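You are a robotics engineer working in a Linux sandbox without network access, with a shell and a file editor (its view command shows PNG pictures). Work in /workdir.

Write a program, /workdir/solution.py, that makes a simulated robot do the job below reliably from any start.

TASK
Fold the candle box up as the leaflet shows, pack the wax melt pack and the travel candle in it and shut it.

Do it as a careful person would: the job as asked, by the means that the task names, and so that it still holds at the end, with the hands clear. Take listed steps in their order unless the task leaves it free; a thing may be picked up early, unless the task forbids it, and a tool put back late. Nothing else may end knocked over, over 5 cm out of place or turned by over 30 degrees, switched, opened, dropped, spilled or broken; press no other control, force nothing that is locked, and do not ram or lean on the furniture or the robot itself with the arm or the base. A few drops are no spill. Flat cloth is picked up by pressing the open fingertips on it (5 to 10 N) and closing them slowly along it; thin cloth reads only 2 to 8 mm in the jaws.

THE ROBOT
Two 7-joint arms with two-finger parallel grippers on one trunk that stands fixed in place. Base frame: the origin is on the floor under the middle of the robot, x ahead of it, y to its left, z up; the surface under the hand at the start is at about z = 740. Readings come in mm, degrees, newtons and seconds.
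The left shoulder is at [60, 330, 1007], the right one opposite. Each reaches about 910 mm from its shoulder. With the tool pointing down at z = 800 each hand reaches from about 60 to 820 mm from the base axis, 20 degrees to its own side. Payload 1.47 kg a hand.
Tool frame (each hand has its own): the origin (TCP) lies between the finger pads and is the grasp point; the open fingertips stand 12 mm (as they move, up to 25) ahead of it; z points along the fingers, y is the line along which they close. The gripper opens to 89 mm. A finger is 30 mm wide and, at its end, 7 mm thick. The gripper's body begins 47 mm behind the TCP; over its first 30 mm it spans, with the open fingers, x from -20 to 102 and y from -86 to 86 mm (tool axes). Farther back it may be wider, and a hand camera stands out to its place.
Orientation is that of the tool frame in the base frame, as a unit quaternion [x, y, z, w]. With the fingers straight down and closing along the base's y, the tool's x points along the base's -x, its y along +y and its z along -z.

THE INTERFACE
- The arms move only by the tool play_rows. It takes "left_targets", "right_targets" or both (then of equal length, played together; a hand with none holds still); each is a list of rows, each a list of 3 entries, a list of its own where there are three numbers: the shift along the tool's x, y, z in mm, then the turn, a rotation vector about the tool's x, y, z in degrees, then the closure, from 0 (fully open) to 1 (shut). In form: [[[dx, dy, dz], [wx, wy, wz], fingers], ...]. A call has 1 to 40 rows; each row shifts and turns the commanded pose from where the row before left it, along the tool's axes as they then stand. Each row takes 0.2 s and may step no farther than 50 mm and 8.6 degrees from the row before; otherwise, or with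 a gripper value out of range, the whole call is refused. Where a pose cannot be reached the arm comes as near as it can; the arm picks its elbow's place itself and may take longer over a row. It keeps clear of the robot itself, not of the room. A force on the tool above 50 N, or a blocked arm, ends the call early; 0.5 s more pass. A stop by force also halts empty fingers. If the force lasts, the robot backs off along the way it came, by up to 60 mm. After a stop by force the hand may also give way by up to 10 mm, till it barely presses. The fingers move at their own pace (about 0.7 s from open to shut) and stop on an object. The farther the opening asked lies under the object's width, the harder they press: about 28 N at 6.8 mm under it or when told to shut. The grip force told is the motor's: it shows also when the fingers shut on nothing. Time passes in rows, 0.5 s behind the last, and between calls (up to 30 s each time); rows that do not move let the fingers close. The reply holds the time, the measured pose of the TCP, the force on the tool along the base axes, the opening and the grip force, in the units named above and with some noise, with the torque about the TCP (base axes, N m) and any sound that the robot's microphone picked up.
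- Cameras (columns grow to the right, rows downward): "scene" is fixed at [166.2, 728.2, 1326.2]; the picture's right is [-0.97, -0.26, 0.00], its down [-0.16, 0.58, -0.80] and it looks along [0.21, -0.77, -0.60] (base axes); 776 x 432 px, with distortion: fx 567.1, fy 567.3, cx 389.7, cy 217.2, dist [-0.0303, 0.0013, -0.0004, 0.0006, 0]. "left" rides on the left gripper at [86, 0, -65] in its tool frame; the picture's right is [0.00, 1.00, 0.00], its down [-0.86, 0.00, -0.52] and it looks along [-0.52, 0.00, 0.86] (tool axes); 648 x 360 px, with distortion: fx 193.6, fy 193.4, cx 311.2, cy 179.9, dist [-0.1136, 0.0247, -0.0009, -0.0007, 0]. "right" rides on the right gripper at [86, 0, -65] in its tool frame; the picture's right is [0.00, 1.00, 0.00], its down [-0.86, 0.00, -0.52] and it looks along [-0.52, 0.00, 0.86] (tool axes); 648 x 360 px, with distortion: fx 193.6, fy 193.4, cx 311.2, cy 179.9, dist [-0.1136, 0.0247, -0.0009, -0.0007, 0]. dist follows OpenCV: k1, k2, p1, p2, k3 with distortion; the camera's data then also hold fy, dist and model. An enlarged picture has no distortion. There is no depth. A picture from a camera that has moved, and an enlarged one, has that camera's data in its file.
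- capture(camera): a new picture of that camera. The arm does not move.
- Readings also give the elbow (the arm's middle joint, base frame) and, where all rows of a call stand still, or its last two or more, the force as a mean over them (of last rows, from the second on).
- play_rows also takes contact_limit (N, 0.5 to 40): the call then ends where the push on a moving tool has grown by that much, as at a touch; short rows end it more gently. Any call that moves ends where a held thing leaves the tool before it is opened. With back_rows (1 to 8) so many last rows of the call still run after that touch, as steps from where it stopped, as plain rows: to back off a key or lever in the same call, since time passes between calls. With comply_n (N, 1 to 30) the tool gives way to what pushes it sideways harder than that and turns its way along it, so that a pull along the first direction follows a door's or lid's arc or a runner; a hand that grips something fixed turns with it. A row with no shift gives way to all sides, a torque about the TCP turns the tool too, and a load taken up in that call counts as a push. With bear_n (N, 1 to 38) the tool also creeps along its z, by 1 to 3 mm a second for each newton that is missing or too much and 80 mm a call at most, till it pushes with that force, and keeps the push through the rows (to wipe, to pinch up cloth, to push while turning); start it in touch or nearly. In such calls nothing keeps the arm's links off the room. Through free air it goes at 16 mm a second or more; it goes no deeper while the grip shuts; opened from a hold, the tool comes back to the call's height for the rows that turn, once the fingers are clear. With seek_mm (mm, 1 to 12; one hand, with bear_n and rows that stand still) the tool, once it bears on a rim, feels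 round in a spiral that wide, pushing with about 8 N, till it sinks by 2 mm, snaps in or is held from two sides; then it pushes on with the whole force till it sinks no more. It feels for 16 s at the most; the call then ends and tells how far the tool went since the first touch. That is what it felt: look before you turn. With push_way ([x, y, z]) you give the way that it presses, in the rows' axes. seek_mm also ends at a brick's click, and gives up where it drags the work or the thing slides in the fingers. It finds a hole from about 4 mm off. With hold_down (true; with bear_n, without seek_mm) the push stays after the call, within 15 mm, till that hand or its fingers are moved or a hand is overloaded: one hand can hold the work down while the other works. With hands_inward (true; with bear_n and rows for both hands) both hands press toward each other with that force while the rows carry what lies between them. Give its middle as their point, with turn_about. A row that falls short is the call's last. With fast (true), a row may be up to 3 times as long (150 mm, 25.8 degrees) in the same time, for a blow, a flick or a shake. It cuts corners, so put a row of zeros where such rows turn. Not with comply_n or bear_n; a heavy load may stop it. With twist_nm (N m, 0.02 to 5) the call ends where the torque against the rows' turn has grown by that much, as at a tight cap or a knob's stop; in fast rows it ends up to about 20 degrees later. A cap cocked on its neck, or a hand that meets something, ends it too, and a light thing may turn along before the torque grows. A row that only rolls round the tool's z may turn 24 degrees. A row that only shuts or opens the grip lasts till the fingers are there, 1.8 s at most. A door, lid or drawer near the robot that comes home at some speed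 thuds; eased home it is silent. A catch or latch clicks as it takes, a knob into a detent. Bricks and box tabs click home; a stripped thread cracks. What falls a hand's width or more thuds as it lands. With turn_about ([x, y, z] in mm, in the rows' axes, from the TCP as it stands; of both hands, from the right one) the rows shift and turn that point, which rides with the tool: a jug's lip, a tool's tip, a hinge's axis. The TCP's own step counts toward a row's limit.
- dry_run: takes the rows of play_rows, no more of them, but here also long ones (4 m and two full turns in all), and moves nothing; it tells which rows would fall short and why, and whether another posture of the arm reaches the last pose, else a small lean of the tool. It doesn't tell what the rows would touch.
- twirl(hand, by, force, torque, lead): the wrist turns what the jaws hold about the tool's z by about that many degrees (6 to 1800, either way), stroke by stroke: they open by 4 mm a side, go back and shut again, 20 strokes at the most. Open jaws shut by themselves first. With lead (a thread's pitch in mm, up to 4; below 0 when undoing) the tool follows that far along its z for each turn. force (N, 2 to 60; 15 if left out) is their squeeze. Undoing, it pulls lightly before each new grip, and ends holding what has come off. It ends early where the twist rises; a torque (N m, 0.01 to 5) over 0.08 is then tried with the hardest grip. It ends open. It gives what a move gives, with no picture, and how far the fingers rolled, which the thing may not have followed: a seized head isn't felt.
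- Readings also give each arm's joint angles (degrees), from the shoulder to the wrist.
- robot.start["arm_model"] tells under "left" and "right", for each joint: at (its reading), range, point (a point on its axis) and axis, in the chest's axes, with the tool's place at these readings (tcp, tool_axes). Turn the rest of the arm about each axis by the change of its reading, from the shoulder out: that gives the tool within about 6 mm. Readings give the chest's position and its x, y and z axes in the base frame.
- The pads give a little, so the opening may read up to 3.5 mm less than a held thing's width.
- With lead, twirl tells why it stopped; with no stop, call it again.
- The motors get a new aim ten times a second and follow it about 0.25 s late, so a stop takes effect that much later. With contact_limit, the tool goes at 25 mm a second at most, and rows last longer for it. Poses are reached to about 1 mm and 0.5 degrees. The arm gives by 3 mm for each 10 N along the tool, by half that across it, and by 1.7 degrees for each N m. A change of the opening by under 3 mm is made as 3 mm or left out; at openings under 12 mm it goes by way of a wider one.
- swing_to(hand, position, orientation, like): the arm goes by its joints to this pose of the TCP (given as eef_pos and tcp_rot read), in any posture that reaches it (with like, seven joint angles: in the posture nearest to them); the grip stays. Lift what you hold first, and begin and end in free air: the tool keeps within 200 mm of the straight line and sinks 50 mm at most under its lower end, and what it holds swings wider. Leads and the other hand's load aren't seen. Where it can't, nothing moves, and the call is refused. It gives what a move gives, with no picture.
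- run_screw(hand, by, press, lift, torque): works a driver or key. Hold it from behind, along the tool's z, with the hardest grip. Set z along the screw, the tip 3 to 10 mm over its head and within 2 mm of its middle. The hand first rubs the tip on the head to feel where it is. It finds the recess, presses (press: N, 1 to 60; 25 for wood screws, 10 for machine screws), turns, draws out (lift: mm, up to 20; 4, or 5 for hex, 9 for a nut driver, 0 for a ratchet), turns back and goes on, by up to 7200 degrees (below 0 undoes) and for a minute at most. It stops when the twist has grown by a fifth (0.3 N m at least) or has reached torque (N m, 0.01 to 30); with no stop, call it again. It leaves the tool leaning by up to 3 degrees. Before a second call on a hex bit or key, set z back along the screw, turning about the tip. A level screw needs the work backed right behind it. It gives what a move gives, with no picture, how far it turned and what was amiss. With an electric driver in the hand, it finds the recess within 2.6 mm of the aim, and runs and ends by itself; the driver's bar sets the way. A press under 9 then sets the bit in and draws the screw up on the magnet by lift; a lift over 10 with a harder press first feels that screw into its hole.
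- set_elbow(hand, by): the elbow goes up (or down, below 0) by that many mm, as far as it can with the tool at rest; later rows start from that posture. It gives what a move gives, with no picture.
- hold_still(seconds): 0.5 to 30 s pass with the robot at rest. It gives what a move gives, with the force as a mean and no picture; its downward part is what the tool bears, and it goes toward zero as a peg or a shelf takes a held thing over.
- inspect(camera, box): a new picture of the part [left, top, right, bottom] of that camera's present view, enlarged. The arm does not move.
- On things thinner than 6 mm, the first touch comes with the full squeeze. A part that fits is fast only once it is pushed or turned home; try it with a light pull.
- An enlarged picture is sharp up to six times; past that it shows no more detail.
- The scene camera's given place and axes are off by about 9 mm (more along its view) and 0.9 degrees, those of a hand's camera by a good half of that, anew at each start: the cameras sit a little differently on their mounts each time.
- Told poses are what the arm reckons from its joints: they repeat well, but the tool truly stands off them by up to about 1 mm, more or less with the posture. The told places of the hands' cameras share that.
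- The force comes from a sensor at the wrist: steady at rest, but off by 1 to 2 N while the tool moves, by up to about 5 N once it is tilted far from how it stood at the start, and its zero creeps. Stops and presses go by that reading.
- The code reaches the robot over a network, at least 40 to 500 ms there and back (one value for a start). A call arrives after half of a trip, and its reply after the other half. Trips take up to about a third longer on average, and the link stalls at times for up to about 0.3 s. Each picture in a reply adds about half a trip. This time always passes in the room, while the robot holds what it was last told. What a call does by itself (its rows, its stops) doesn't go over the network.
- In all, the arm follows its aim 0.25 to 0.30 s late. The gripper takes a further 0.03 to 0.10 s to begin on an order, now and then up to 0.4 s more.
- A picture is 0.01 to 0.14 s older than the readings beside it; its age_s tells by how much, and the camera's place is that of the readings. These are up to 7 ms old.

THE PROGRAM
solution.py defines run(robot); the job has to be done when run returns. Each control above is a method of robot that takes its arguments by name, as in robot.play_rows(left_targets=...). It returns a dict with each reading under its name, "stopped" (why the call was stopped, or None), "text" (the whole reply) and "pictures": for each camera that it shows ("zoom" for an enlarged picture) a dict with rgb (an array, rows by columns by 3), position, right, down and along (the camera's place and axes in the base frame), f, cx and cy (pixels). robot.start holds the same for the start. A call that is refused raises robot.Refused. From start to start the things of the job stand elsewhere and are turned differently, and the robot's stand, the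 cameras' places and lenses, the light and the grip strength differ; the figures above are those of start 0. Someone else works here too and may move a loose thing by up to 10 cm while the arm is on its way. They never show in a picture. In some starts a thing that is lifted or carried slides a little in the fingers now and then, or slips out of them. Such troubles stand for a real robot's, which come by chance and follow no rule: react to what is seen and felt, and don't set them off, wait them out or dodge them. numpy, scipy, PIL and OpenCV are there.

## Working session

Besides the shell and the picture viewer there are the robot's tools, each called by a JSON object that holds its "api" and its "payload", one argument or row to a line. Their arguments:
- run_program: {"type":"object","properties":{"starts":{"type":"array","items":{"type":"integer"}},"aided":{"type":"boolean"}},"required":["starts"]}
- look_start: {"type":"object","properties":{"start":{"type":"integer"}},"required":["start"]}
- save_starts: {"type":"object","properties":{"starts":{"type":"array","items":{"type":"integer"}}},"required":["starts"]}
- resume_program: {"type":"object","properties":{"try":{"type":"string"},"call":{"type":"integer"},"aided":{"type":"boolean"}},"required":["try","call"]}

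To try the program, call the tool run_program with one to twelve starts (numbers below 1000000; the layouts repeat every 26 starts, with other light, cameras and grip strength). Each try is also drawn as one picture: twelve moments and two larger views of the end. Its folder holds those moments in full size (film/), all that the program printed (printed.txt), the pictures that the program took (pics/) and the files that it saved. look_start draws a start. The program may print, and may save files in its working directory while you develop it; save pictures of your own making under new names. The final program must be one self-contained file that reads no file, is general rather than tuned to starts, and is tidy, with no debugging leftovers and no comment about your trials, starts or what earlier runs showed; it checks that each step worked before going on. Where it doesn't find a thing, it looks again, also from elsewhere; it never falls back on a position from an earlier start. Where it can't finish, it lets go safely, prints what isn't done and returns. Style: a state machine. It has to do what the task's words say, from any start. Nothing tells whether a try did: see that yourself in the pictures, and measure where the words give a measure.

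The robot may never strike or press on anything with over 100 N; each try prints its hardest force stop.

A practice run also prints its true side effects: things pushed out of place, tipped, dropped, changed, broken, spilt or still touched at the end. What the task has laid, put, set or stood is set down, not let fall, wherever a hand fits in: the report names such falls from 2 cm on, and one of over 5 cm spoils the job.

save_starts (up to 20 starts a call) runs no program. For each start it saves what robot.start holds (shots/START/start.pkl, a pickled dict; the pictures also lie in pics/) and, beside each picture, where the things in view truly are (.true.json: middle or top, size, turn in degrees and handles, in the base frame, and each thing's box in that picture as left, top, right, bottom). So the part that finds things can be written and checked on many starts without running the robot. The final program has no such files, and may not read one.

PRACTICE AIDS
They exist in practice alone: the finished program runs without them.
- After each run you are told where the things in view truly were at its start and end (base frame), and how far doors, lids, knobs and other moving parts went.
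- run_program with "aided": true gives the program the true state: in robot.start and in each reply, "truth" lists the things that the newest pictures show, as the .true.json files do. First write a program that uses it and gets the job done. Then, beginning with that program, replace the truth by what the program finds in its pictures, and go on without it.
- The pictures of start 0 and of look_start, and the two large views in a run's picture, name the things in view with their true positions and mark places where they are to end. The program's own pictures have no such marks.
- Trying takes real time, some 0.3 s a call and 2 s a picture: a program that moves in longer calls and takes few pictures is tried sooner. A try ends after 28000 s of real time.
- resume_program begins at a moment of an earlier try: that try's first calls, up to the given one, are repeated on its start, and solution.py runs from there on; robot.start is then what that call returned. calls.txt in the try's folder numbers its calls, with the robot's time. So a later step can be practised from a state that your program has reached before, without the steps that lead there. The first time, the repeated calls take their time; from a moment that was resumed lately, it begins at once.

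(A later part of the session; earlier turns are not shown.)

View /tmp/m0.png

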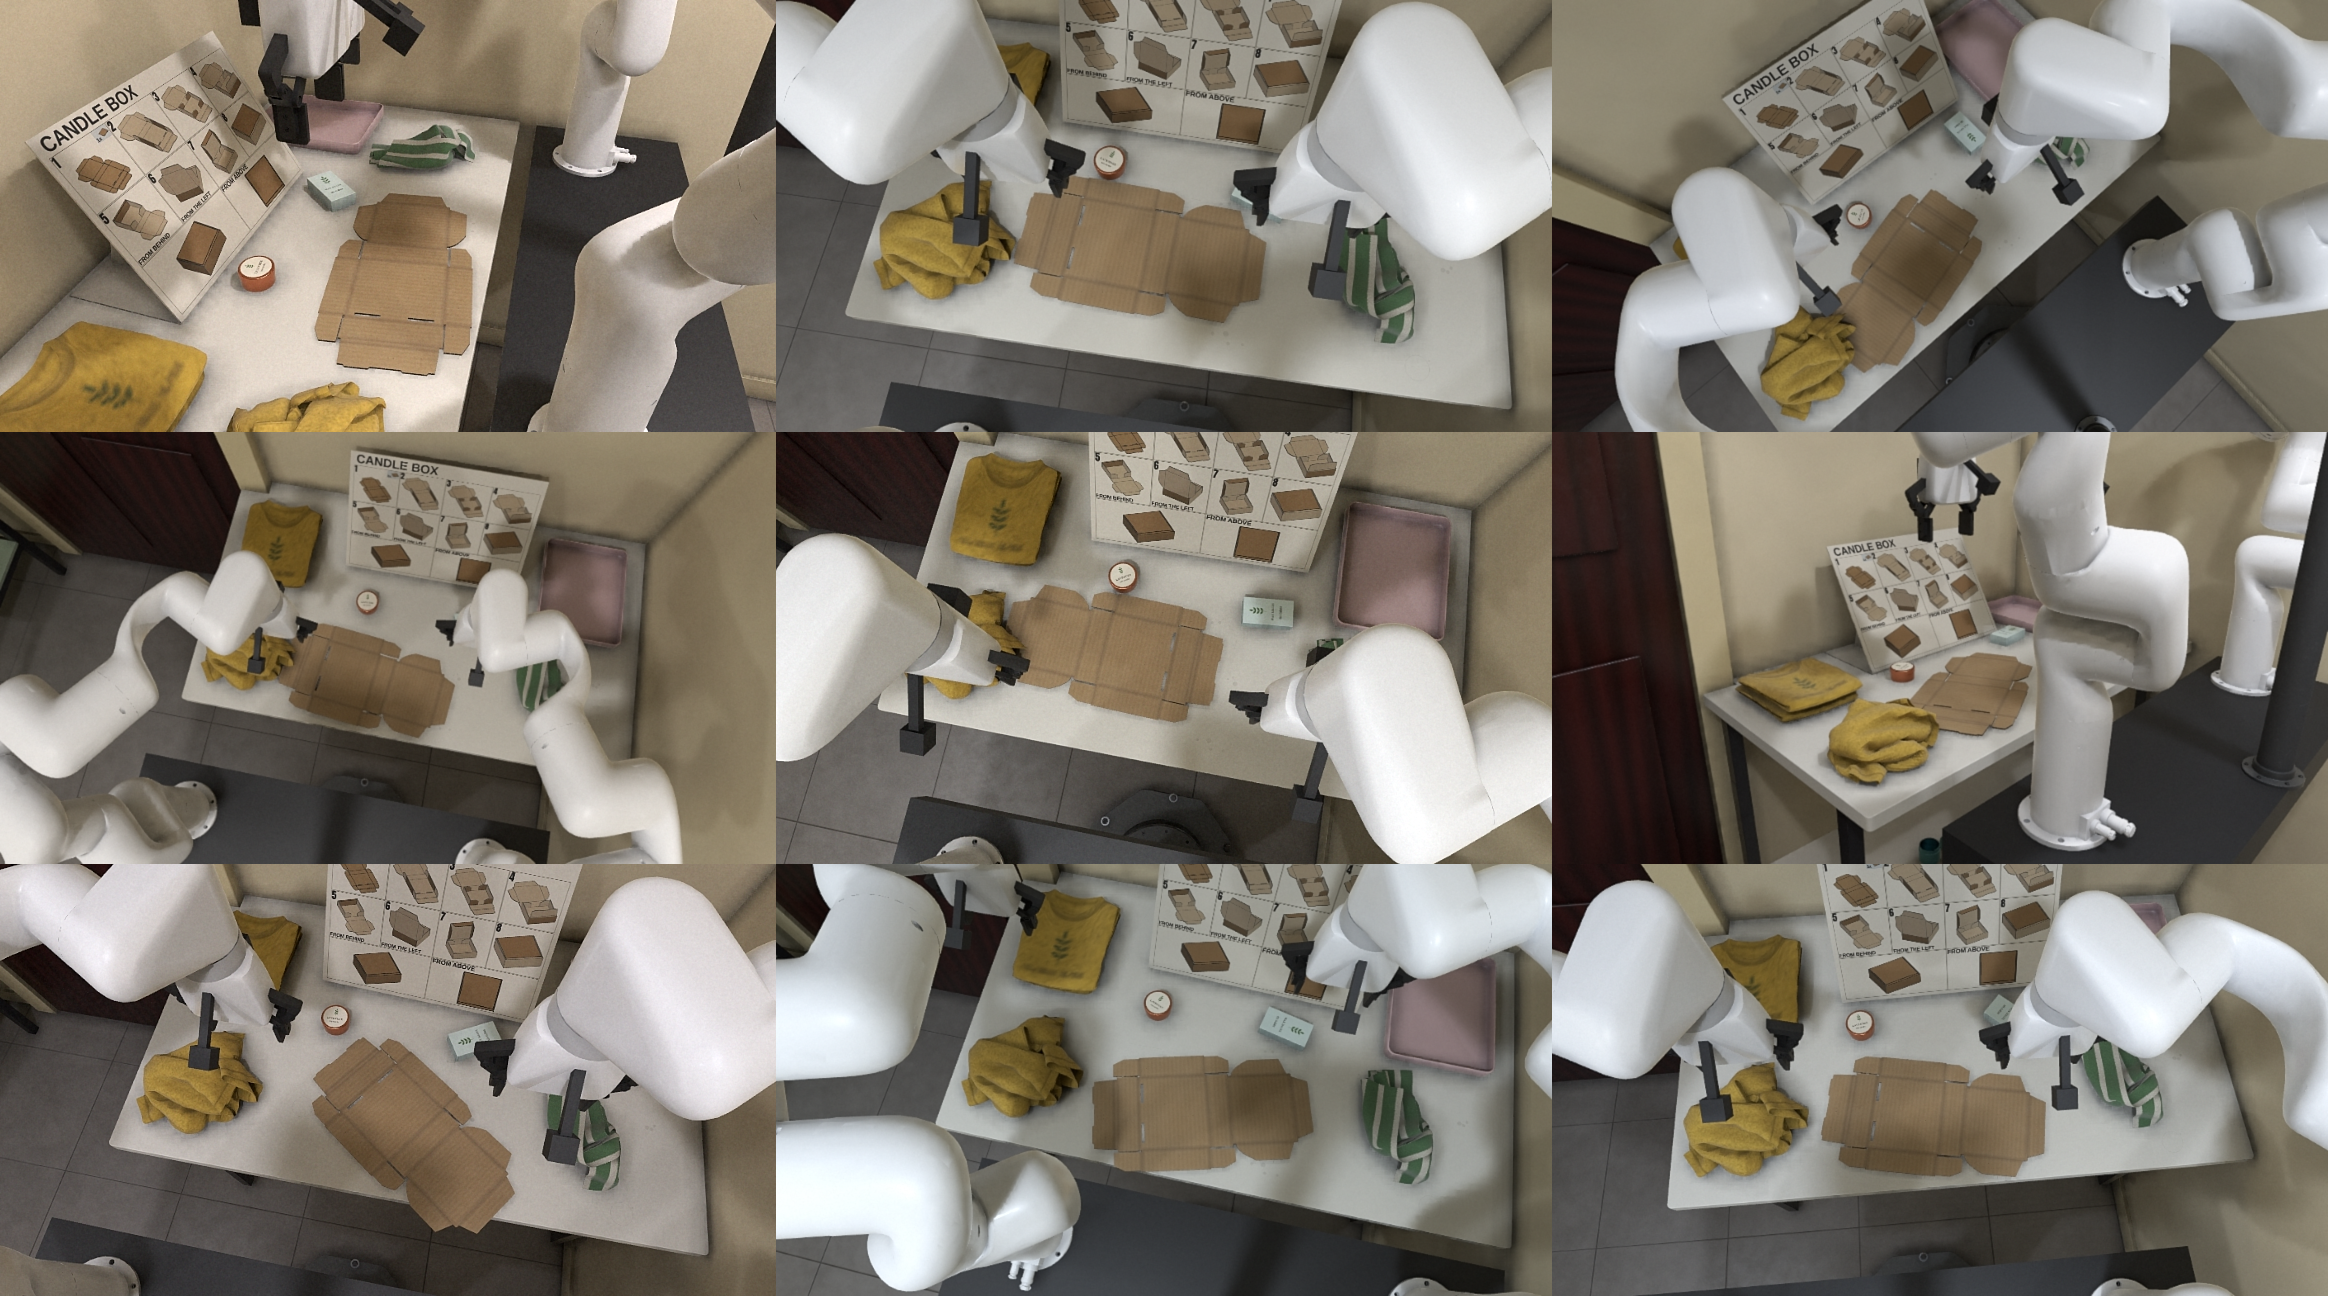

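View /tmp/m1.png

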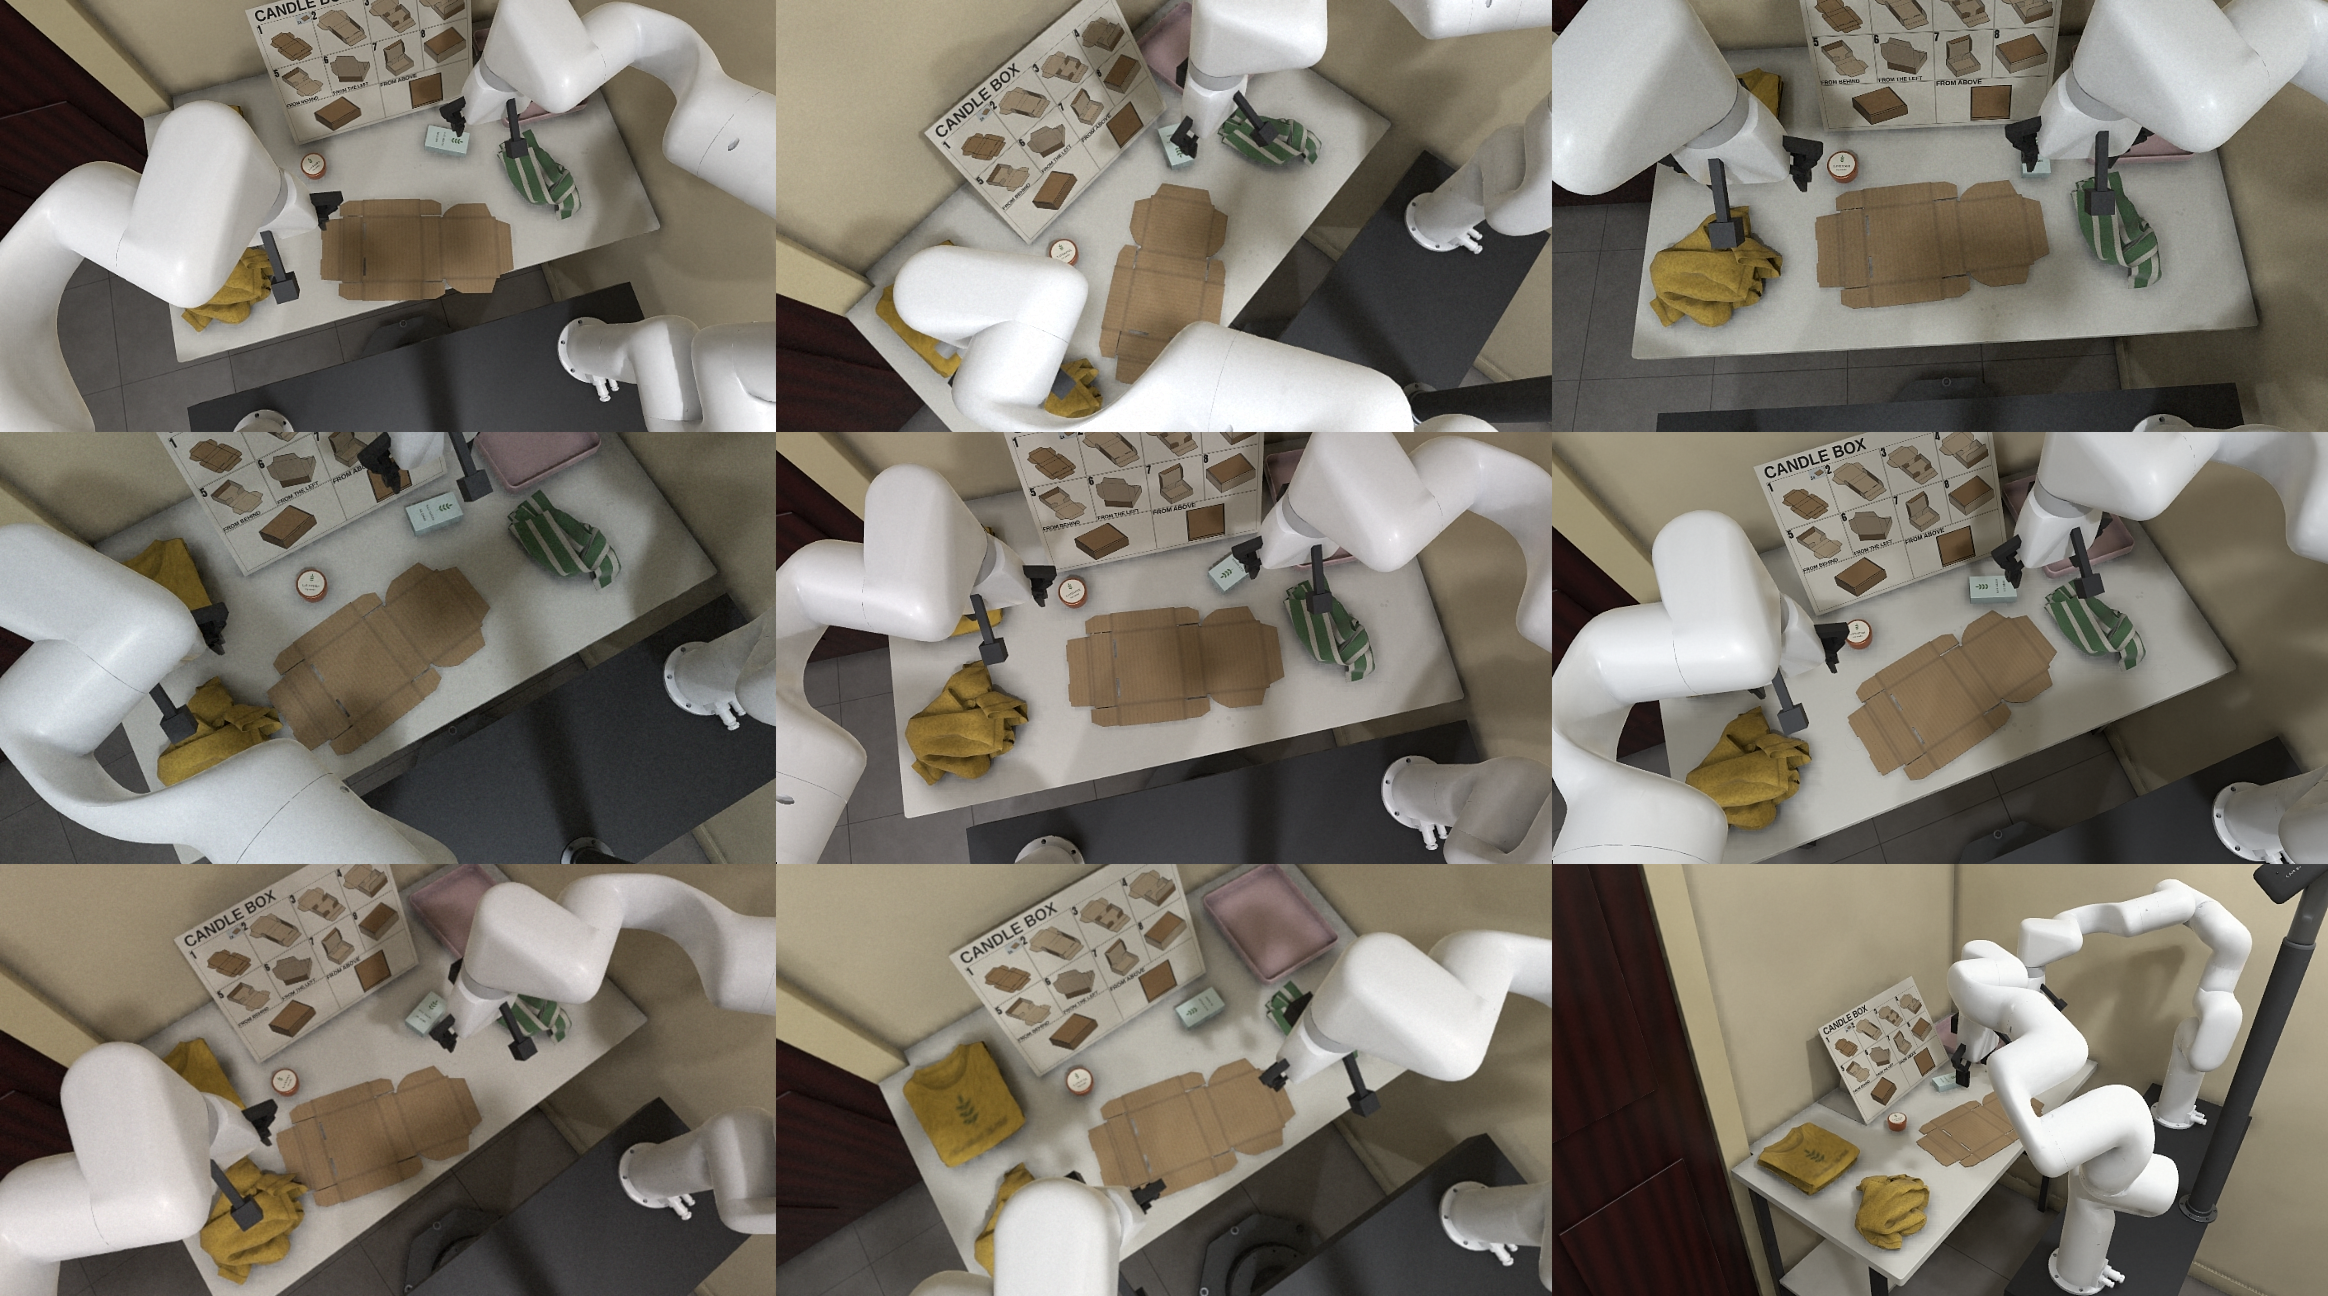

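View /tmp/m2.png

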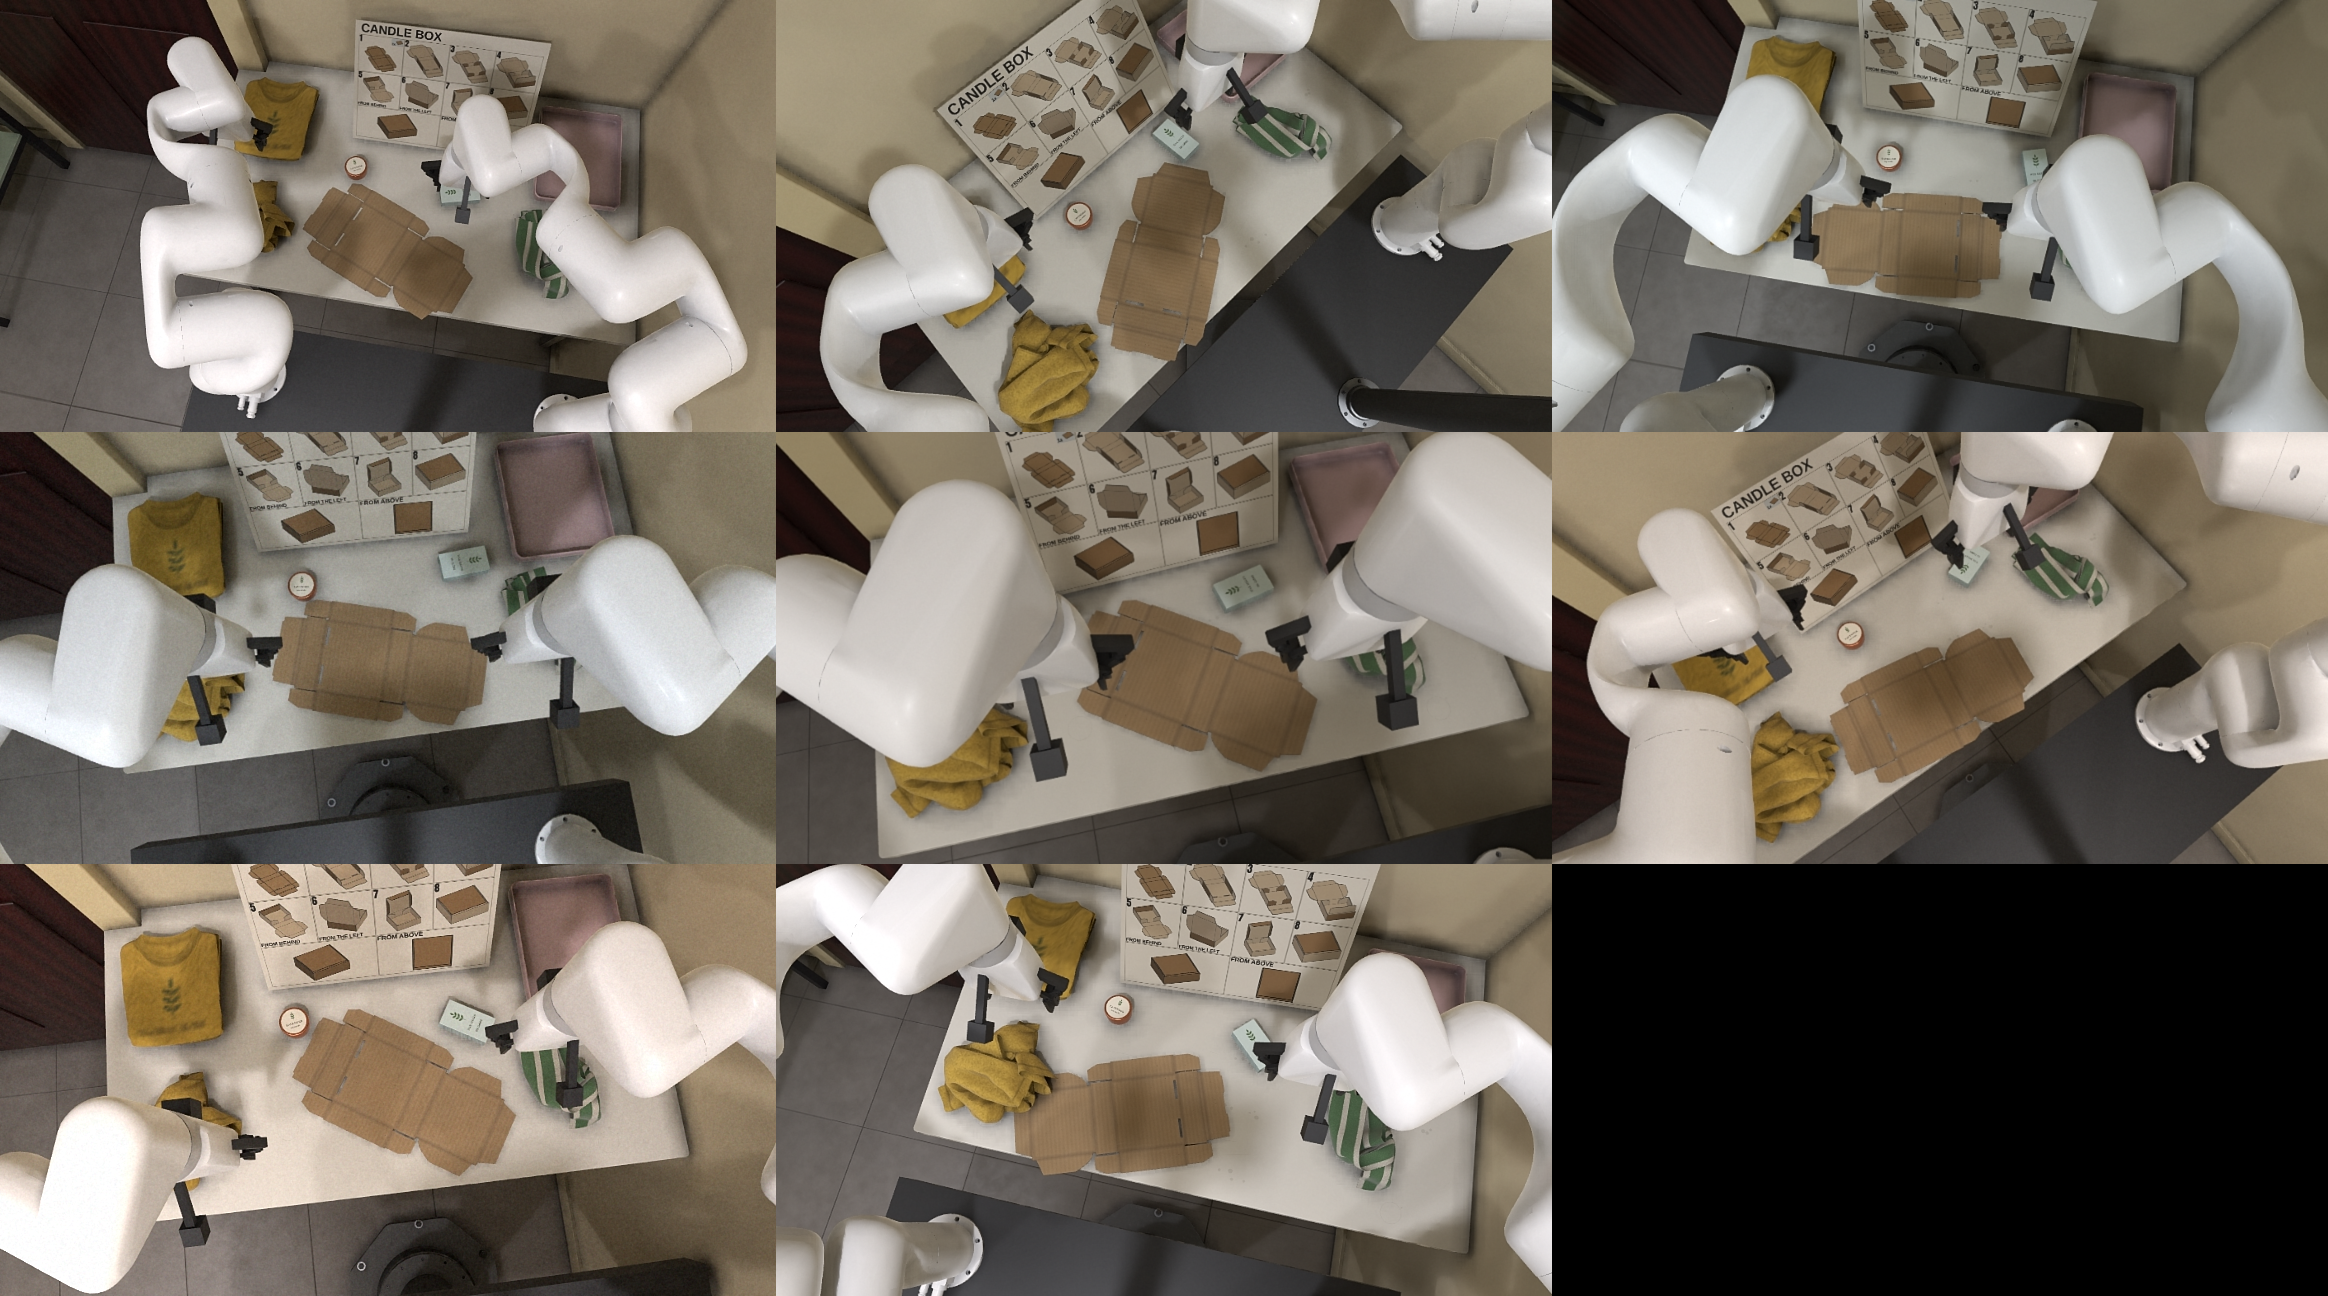

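```bash
cd /workdir; cat > solution.py <<'E'
import numpy as np, cv2, pickle
def run(robot):
    print([a for a in dir(robot) if not a.startswith('_')])
    if 'truth' in robot.start:
        for t in robot.start['truth']: print(t)
    for i,b in enumerate([[330,0,560,130],[330,0,445,65],[445,0,560,65],[330,45,445,120],[445,45,560,130]]):
        pass
    for i,b in enumerate([[340,10,560,160],[345,30,450,95],[445,35,550,100],[345,70,450,135],[440,75,545,140]]):
        r=robot.inspect(camera='scene',box=b)
        print(r['text'])
        print({k:(v if k!='rgb' else v.shape) for k,v in r['pictures']['zoom'].items()})
E
```

```text
(no output)
```

{"api": "run_program", "payload": {
  "starts": [3],
  "aided": true
}}

```text
start 3: the program ran to its end; ended at 1 s after 5 calls; force stops 0; side effects: none; picture: runs/003_start3/film.png
truly, at the start (base frame, mm): candle box middle [426.0, 49.0, 742.0], turned 174.0 degrees; wax melt pack middle [608.0, -228.0, 752.0], turned -159.0 degrees; candle box inside top [426.0, 48.0, 744.0], turned 174.0 degrees; travel candle middle [607.0, 34.0, 754.0], turned -85.0 degrees; candle box lid flap middle [403.0, -186.0, 742.0], turned to -0.0 degrees (shut 90.0, open 0.0); candle box left lid wing middle [489.0, -122.0, 742.0], turned to -0.0 degrees (shut 90.0, open 0.0); candle box inner wall middle [439.0, 178.0, 744.0], turned to 0.0 degrees (shut 90.0, open 0.0); candle box wall top middle [437.0, 156.0, 743.0], turned to 0.0 degrees (shut 90.0, open 0.0); candle box front wall middle [435.0, 133.0, 743.0], turned to 0.3 degrees (shut 90.0, open 0.0); yellow t-shirt middle [440.0, 286.0, 768.0], its own corners (two of the hem, then the upper outer ends) [[377.0, 304.0, 742.0], [406.0, 217.0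, 742.0], [437.0, 189.0, 741.0], [396.0, 368.0, 741.0]], the middle of its top edge [540.0, 265.0, 742.0], 21% lying open; candle box lid middle [410.0, -112.0, 742.0], turned to 0.3 degrees (shut 90.0, open 0.0); candle box right front ear middle [347.0, 143.0, 743.0], turned to -0.0 degrees (shut 90.0, open 0.0); candle box left front ear middle [523.0, 125.0, 743.0], turned to -0.0 degrees (shut 90.0, open 0.0); towel middle [469.0, -411.0, 759.0], its own corners [[376.0, -414.0, 741.0], [459.0, -455.0, 741.0], [593.0, -432.0, 741.0], [540.0, -406.0, 772.0]], 20% lying open; candle box left back ear middle [506.0, -42.0, 742.0], turned to 0.2 degrees (shut 90.0, open 0.0); candle box right side middle [338.0, 58.0, 742.0], turned to -0.0 degrees (shut 90.0, open 0.0)
truly, at the end (base frame, mm): candle box middle [426.0, 49.0, 742.0], turned 174.0 degrees; wax melt pack middle [608.0, -228.0, 752.0], turned -159.0 degrees; candle box inside top [426.0, 48.0, 744.0], turned 174.0 degrees; travel candle middle [607.0, 34.0, 754.0], turned -85.0 degrees; candle box lid flap middle [403.0, -186.0, 742.0], turned to -0.0 degrees (shut 90.0, open 0.0); candle box left lid wing middle [489.0, -122.0, 742.0], turned to -0.0 degrees (shut 90.0, open 0.0); candle box inner wall middle [439.0, 178.0, 744.0], turned to 0.0 degrees (shut 90.0, open 0.0); candle box wall top middle [437.0, 156.0, 743.0], turned to 0.0 degrees (shut 90.0, open 0.0); candle box front wall middle [435.0, 133.0, 743.0], turned to 0.3 degrees (shut 90.0, open 0.0); yellow t-shirt middle [440.0, 286.0, 768.0], its own corners (two of the hem, then the upper outer ends) [[377.0, 304.0, 742.0], [406.0, 217.0, 742.0], [437.0, 189.0, 741.0], [396.0, 368.0, 741.0]], the middle of its top edge [540.0,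 265.0, 742.0], 21% lying open; candle box lid middle [410.0, -112.0, 742.0], turned to 0.3 degrees (shut 90.0, open 0.0); candle box right front ear middle [347.0, 143.0, 743.0], turned to -0.0 degrees (shut 90.0, open 0.0); candle box left front ear middle [523.0, 125.0, 743.0], turned to -0.0 degrees (shut 90.0, open 0.0); towel middle [469.0, -411.0, 759.0], its own corners [[376.0, -414.0, 741.0], [459.0, -455.0, 741.0], [593.0, -432.0, 741.0], [540.0, -406.0, 772.0]], 20% lying open; candle box left back ear middle [506.0, -42.0, 742.0], turned to 0.2 degrees (shut 90.0, open 0.0); candle box right side middle [338.0, 58.0, 742.0], turned to -0.0 degrees (shut 90.0, open 0.0)
truly, parts that move: candle box lid flap turns from 90 (shut) to 0 (open) degrees: -0 at the start, -0 to -0 on the way, -0 at the end; candle box left lid wing turns from 90 (shut) to 0 (open) degrees: -0 at the start, -0 to -0 on the way, -0 at the end; candle box inner wall turns from 90 (shut) to 0 (open) degrees: 0 at the start, 0 to 0 on the way, 0 at the end; candle box wall top turns from 90 (shut) to 0 (open) degrees: 0 at the start, 0 to 0 on the way, 0 at the end; candle box front wall turns from 90 (shut) to 0 (open) degrees: 0.3 at the start, 0.3 to 0.3 on the way, 0.3 at the end; candle box lid turns from 90 (shut) to 0 (open) degrees: 0.3 at the start, 0.3 to 0.3 on the way, 0.3 at the end; candle box right front ear turns from 90 (shut) to 0 (open) degrees: -0 at the start, -0 to -0 on the way, -0 at the end; candle box left front ear turns from 90 (shut) to 0 (open) degrees: -0 at the start, -0 to -0 on the way, -0 at the end
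119.0, 743.0], 'now': -0.0, 'shut_open': [90.0, 0.0]}
{'name': 'candle box left front ear', 'centre': [523.0, 125.0, 743.0], 'handles': [[516.0, 144.0, 743.0]], 'moves': 'turns', 'axis': [1.0, -0.1, 0.0], 'pivot': [521.0, 101.0, 743.0], 'now': -0.0, 'shut_open': [90.0, 0.0]}
{'name': 'towel', 'centre': [469.0, -411.0, 759.0], 'corners': [[376.0, -414.0, 741.0], [398.0, -472.0, 741.0], [593.0, -432.0, 741.0], [574.0, -349.0, 742.0]], 'top_z': 809.0, 'own_corners': [[376.0, -414.0, 741.0], [459.0, -455.0, 741.0], [593.0, -432.0, 741.0], [540.0, -406.0, 772.0]], 'lies_open': 0.2}
{'name': 'candle box left back ear', 'centre': [506.0, -42.0, 742.0], 'handles': [[496.0, -57.0, 742.0]], 'moves': 'turns', 'axis': [-1.0, 0.1, 0.0], 'pivot': [509.0, -20.0, 742.0], 'now': 0.2, 'shut_open': [90.0, 0.0]}
{'name': 'candle box right side', 'centre': [338.0, 58.0, 742.0], 'moves': 'turns', 'axis': [0.1, 1.0, 0.01], 'pivot': [358.0, 56.0, 742.0], 'now': -0.0, 'shut_open': [90.0, 0.0]}
2.89 times; it has an f, cx and cy of its own
{'position': array([ 156. , -105.3, 2029.8]), 'right': array([ 0.1749, -0.9846,  0.    ]), 'down': array([-0.9504, -0.1689, -0.261 ]), 'along': array([ 0.257 ,  0.0457, -0.9653]), 'f': 1636.5, 'cx': 212.8, 'cy': 601.1, 'age_s': 0.096, 'rgb': (436, 776, 3)}
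6.67 times; it has an f, cx and cy of its own
{'position': array([ 156. , -105.3, 2029.8]), 'right': array([ 0.1749, -0.9846,  0.    ]), 'down': array([-0.9504, -0.1689, -0.261 ]), 'along': array([ 0.257 ,  0.0457, -0.9653]), 'f': 3780.0, 'cx': 336.1, 'cy': 1251.4, 'age_s': 0.093, 'rgb': (436, 776, 3)}
6.64 times; it has an f, cx and cy of its own
{'position': array([ 156. , -105.3, 2029.8]), 'right': array([ 0.1749, -0.9846,  0.    ]), 'down': array([-0.9504, -0.1689, -0.261 ]), 'along': array([ 0.257 ,  0.0457, -0.9653]), 'f': 3765.7, 'cx': -330.5, 'cy': 1214.8, 'age_s': 0.113, 'rgb': (436, 776, 3)}
6.68 times; it has an f, cx and cy of its own
{'position': array([ 156. , -105.3, 2029.8]), 'right': array([ 0.1749, -0.9846,  0.    ]), 'down': array([-0.9504, -0.1689, -0.261 ]), 'along': array([ 0.257 ,  0.0457, -0.9653]), 'f': 3789.5, 'cx': 336.0, 'cy': 985.4, 'age_s': 0.09, 'rgb': (436, 776, 3)}
6.67 times; it has an f, cx and cy of its own
{'position': array([ 156. , -105.3, 2029.8]), 'right': array([ 0.1749, -0.9846,  0.    ]), 'down': array([-0.9504, -0.1689, -0.261 ]), 'along': array([ 0.257 ,  0.0457, -0.9653]), 'f': 3780.0, 'cx': -299.0, 'cy': 950.4, 'age_s': 0.1, 'rgb': (436, 776, 3)}
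```

```bash
cd /workdir; ls -R runs | head -50; cat runs/003_start3/printed.txt | head -40; cat runs/003_start3/calls.txt; cd runs/003_start3/pics; python3 -c "
import cv2,glob,numpy as np
f=sorted(glob.glob('*zoom*.png'));print(f)
i=[cv2.imread(x) for x in f]
cv2.imwrite('/tmp/l.png',np.vstack([np.hstack(i[1:3]),np.hstack(i[3:5])]))"
```

```text
runs:
003_start3

runs/003_start3:
calls.txt
film
film.png
pics
printed.txt
solution.py

runs/003_start3/film:
00_0s.png
01_0s.png
02_0s.png
03_0s.png
04_0s.png
05_0s.png
06_1s.png
07_1s.png
08_1s.png
09_1s.png
10_1s.png
11_1s.png

runs/003_start3/pics:
000_left.json
000_left.png
000_right.json
000_right.png
000_scene.json
000_scene.png
001_zoom.json
001_zoom.png
002_zoom.json
002_zoom.png
003_zoom.json
003_zoom.png
004_zoom.json
004_zoom.png
005_zoom.json
005_zoom.png
['Refused', 'start']
{'name': 'candle box', 'centre': [426.0, 49.0, 742.0], 'size': [138.0, 128.0, 3.0], 'yaw': 174.0, 'tilt': 0, 'foot_top_z': [740.0, 744.0]}
{'name': 'wax melt pack', 'centre': [608.0, -228.0, 752.0], 'size': [50.0, 92.0, 24.0], 'yaw': -159.0, 'tilt': 0, 'foot_top_z': [740.0, 764.0]}
{'name': 'candle box inside', 'top': [426.0, 48.0, 744.0], 'size': [111.0, 91.0], 'yaw': 174.0}
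{'name': 'travel candle', 'centre': [607.0, 34.0, 754.0], 'size': [54.0, 54.0, 28.0], 'yaw': -85.0, 'tilt': 0, 'foot_top_z': [740.0, 768.0]}
{'name': 'candle box lid flap', 'centre': [403.0, -186.0, 742.0], 'handles': [[402.0, -193.0, 742.0]], 'moves': 'turns', 'axis': [-1.0, 0.1, 0.0], 'pivot': [405.0, -171.0, 742.0], 'now': -0.0, 'shut_open': [90.0, 0.0]}
{'name': 'candle box left lid wing', 'centre': [489.0, -122.0, 742.0], 'handles': [[496.0, -132.0, 742.0]], 'moves': 'turns', 'axis': [-0.1, -1.0, 0.0], 'pivot': [475.0, -118.0, 742.0], 'now': -0.0, 'shut_open': [90.0, 0.0]}
{'name': 'candle box inner wall', 'centre': [439.0, 178.0, 744.0], 'handles': [[440.0, 189.0, 744.0]], 'moves': 'turns', 'axis': [1.0, -0.1, 0.0], 'pivot': [437.0, 159.0, 743.0], 'now': 0.0, 'shut_open': [90.0, 0.0]}
{'name': 'candle box wall top', 'centre': [437.0, 156.0, 743.0], 'moves': 'turns', 'axis': [1.0, -0.1, 0.0], 'pivot': [436.0, 152.0, 743.0], 'now': 0.0, 'shut_open': [90.0, 0.0]}
{'name': 'candle box front wall', 'centre': [435.0, 133.0, 743.0], 'moves': 'turns', 'axis': [1.0, -0.1, 0.0], 'pivot': [433.0, 113.0, 743.0], 'now': 0.3, 'shut_open': [90.0, 0.0]}
{'name': 'yellow t-shirt', 'centre': [440.0, 286.0, 768.0], 'corners': [[349.0, 364.0, 753.0], [424.0, 176.0, 751.0], [556.0, 238.0, 747.0], [444.0, 386.0, 778.0]], 'top_z': 813.0, 'own_corners': [[377.0, 304.0, 742.0], [406.0, 217.0, 742.0], [437.0, 189.0, 741.0], [396.0, 368.0, 741.0]], 'lies_open': 0.21, 'neck': [540.0, 265.0, 742.0]}
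{'name': 'candle box lid', 'centre': [410.0, -112.0, 742.0], 'moves': 'turns', 'axis': [-1.0, 0.1, 0.0], 'pivot': [416.0, -53.0, 741.0], 'now': 0.3, 'shut_open': [90.0, 0.0]}
{'name': 'candle box right front ear', 'centre': [347.0, 143.0, 743.0], 'handles': [[353.0, 160.0, 743.0]], 'moves': 'turns', 'axis': [1.0, -0.1, 0.0], 'pivot': [343.0, 119.0, 743.0], 'now': -0.0, 'shut_open': [90.0, 0.0]}
{'name': 'candle box left front ear', 'centre': [523.0, 125.0, 743.0], 'handles': [[516.0, 144.0, 743.0]], 'moves': 'turns', 'axis': [1.0, -0.1, 0.0], 'pivot': [521.0, 101.0, 743.0], 'now': -0.0, 'shut_open': [90.0, 0.0]}
{'name': 'towel', 'centre': [469.0, -411.0, 759.0], 'corners': [[376.0, -414.0, 741.0], [398.0, -472.0, 741.0], [593.0, -432.0, 741.0], [574.0, -349.0, 742.0]], 'top_z': 809.0, 'own_corners': [[376.0, -414.0, 741.0], [459.0, -455.0, 741.0], [593.0, -432.0, 741.0], [540.0, -406.0, 772.0]], 'lies_open': 0.2}
{'name': 'candle box left back ear', 'centre': [506.0, -42.0, 742.0], 'handles': [[496.0, -57.0, 742.0]], 'moves': 'turns', 'axis': [-1.0, 0.1, 0.0], 'pivot': [509.0, -20.0, 742.0], 'now': 0.2, 'shut_open': [90.0, 0.0]}
{'name': 'candle box right side', 'centre': [338.0, 58.0, 742.0], 'moves': 'turns', 'axis': [0.1, 1.0, 0.01], 'pivot': [358.0, 56.0, 742.0], 'now': -0.0, 'shut_open': [90.0, 0.0]}
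2.89 times; it has an f, cx and cy of its own
{'position': array([ 156. , -105.3, 2029.8]), 'right': array([ 0.1749, -0.9846,  0.    ]), 'down': array([-0.9504, -0.1689, -0.261 ]), 'along': array([ 0.257 ,  0.0457, -0.9653]), 'f': 1636.5, 'cx': 212.8, 'cy': 601.1, 'age_s': 0.096, 'rgb': (436, 776, 3)}
6.67 times; it has an f, cx and cy of its own
{'position': array([ 156. , -105.3, 2029.8]), 'right': array([ 0.1749, -0.9846,  0.    ]), 'down': array([-0.9504, -0.1689, -0.261 ]), 'along': array([ 0.257 ,  0.0457, -0.9653]), 'f': 3780.0, 'cx': 336.1, 'cy': 1251.4, 'age_s': 0.093, 'rgb': (436, 776, 3)}
6.64 times; it has an f, cx and cy of its own
{'position': array([ 156. , -105.3, 2029.8]), 'right': array([ 0.1749, -0.9846,  0.    ]), 'down': array([-0.9504, -0.1689, -0.261 ]), 'along': array([ 0.257 ,  0.0457, -0.9653]), 'f': 3765.7, 'cx': -330.5, 'cy': 1214.8, 'age_s': 0.113, 'rgb': (436, 776, 3)}
6.68 times; it has an f, cx and cy of its own
{'position': array([ 156. , -105.3, 2029.8]), 'right': array([ 0.1749, -0.9846,  0.    ]), 'down': array([-0.9504, -0.1689, -0.261 ]), 'along': array([ 0.257 ,  0.0457, -0.9653]), 'f': 3789.5, 'cx': 336.0, 'cy': 985.4, 'age_s': 0.09, 'rgb': (436, 776, 3)}
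6.67 times; it has an f, cx and cy of its own
{'position': array([ 156. , -105.3, 2029.8]), 'right': array([ 0.1749, -0.9846,  0.    ]), 'down': array([-0.9504, -0.1689, -0.261 ]), 'along': array([ 0.257 ,  0.0457, -0.9653]), 'f': 3780.0, 'cx': -299.0, 'cy': 950.4, 'age_s': 0.1, 'rgb': (436, 776, 3)}
1 0.1 s inspect
2 0.2 s inspect
3 0.3 s inspect
4 0.4 s inspect
5 0.5 s inspect
['001_zoom.png', '002_zoom.png', '003_zoom.png', '004_zoom.png', '005_zoom.png']
```

View /tmp/l.png

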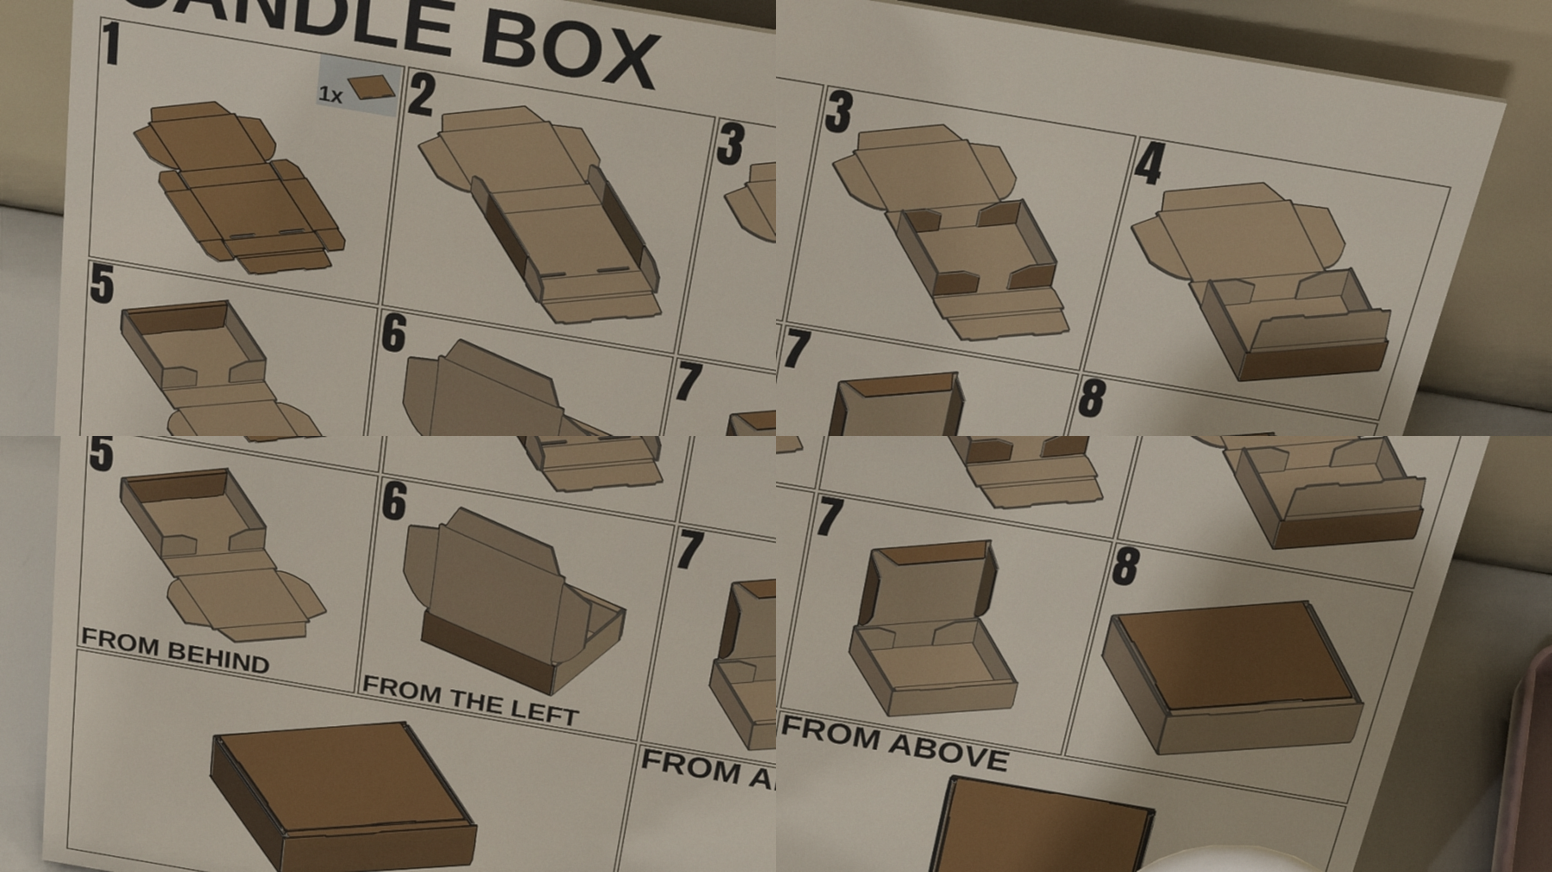

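```bash
cd /workdir; python3 -c "import mujoco" ; python3 -c "import matplotlib"; python3 -c "import numba"; which gcc g++; mkdir -p dev; cat > dev/lib.py <<'E'
import numpy as np, cv2, pickle, time
from scipy.spatial.transform import Rotation as Rot
np.set_printoptions(precision=1,suppress=True,linewidth=200)
def rz(d): return Rot.from_euler('z',d,degrees=True).as_matrix()
def rx(d): return Rot.from_euler('x',d,degrees=True).as_matrix()
def ry(d): return Rot.from_euler('y',d,degrees=True).as_matrix()
DOWN=np.diag([-1.,1.,-1.])
def A(*a): return np.array(a,float)
class Bot:
    def __init__(s,robot):
        s.r=robot; s.last=dict(robot.start); s.truth={}; s.note(robot.start)
        s.cmd={h:s.pose(h) for h in('left','right')}
        s.grip={h:float(np.clip(1-s.last[h+'_grip_width']/88.8,0,1)) for h in('left','right')}
        s.n=0
    def note(s,r):
        s.last.update(r)
        for t in r.get('truth',[]) or []: s.truth[t['name']]=t
    def call(s,name,**k):
        r=getattr(s.r,name)(**k); s.note(r); s.n+=1; return r
    def pose(s,h): return np.array(s.last[h+'_eef_pos'],float),Rot.from_quat(s.last[h+'_tcp_rot']).as_matrix()
    def force(s,h): return np.array(s.last[h+'_contact_force'],float)
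    def rows(s,h,way,step,ang):
        pass
    def play(s,ways,step=30.,ang=8.,**k):
        """ways: {hand:[(p,R,g),...]} equal lengths"""
        cur={h:(s.cmd[h][0].copy(),s.cmd[h][1].copy(),s.grip[h]) for h in ways}
        seq={h:[] for h in ways}
        for i in range(len(next(iter(ways.values())))):
            n=1
            for h in ways:
                p,R,g=ways[h][i]
                n=max(n,int(np.ceil(np.linalg.norm(p-cur[h][0])/step-1e-6)),int(np.ceil(np.degrees(Rot.from_matrix(cur[h][1].T@R).magnitude())/ang-1e-6)))
            for h in ways:
                p,R,g=ways[h][i]; p0,R0,g0=cur[h]
                if g is None: g=g0
                w=Rot.from_matrix(R0.T@R).as_rotvec()
                for j in range(1,n+1): seq[h].append((p0+(p-p0)*j/n,R0@Rot.from_rotvec(w*j/n).as_matrix(),g))
                cur[h]=(np.array(p,float),R,g)
        N=len(next(iter(seq.values())))
        for a in range(0,N,40):
            args={}
            for h in ways:
                p0,R0=s.cmd[h]; rows=[]
                for p,R,g in seq[h][a:a+40]:
                    rows.append([(R0.T@(p-p0)).tolist(),Rot.from_matrix(R0.T@R).as_rotvec(degrees=True).tolist(),float(g)]); p0,R0=p,R
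                args[h+'_targets']=rows; s.cmd[h]=(p0,R0); s.grip[h]=g
            r=s.call('play_rows',**args,**k)
            if r['stopped'] or 'bear_n' in k or 'comply_n' in k:
                for h in ways: s.cmd[h]=s.pose(h)
                if r['stopped']: break
        return r
    def go(s,h,p,R=None,g=None,**k):
        return s.play({h:[(np.array(p,float),s.cmd[h][1] if R is None else R,g)]},**k)
    def ang(s):
        return {k.replace('candle box ',''):v['now'] for k,v in s.truth.items() if 'now' in v}
E
cat > solution.py <<'E'
import sys; sys.path.insert(0,'/workdir/dev')
from lib import *
def run(robot):
    b=Bot(robot)
    t0=time.time()
    r=b.go('right',[400,-250,1000],DOWN,0)
    print(r['text'],list(r['pictures']),time.time()-t0, len(r.get('truth',[])))
    r=b.go('left',[470,68,900],DOWN,0)
    print(r['text'],list(r['pictures']),time.time()-t0)
    for bx in [[0,0,648,360],[100,0,320,124],[300,0,520,124]]:
        r=b.call('inspect',camera='left',box=bx); print(r['text'],time.time()-t0)
    r=b.go('left',[540,68,940],DOWN,0)
    for bx in [[150,0,480,185]]:
        r=b.call('inspect',camera='left',box=bx); print(r['text'],time.time()-t0)
    b.go('left',[400,250,1000],DOWN,0)
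    r=b.call('capture',camera='scene'); print(r['text'])
    r=b.call('inspect',camera='scene',box=[250,160,520,320])
    for g in (0,0.5,1):
        b.go('right',[330,-250,800],DOWN,g)
        r=b.go('right',[330,-250,740],DOWN,g,contact_limit=3,step=5); print(r['text'])
        r=b.call('hold_still',seconds=0.5); print(r['text'])
        b.go('right',[330,-250,800],DOWN,g); print(b.pose('right')[0])
    r=b.call('dry_run',right_targets=[[[0,0,0],[0,0,90],0],[[0,0,0],[0,0,90],0],[[0,0,0],[0,0,90],0],[[0,0,0],[0,0,90],0]]); print(r)
E
```

```text
Traceback (most recent call last):
  File "<string>", line 1, in <module>
    import matplotlib
ModuleNotFoundError: No module named 'matplotlib'
Traceback (most recent call last):
  File "<string>", line 1, in <module>
    import numba
ModuleNotFoundError: No module named 'numba'
which: no gcc in (/usr/local/sbin:/usr/local/bin:/usr/sbin:/usr/bin:/sbin:/bin)
which: no g++ in (/usr/local/sbin:/usr/local/bin:/usr/sbin:/usr/bin:/sbin:/bin)
```

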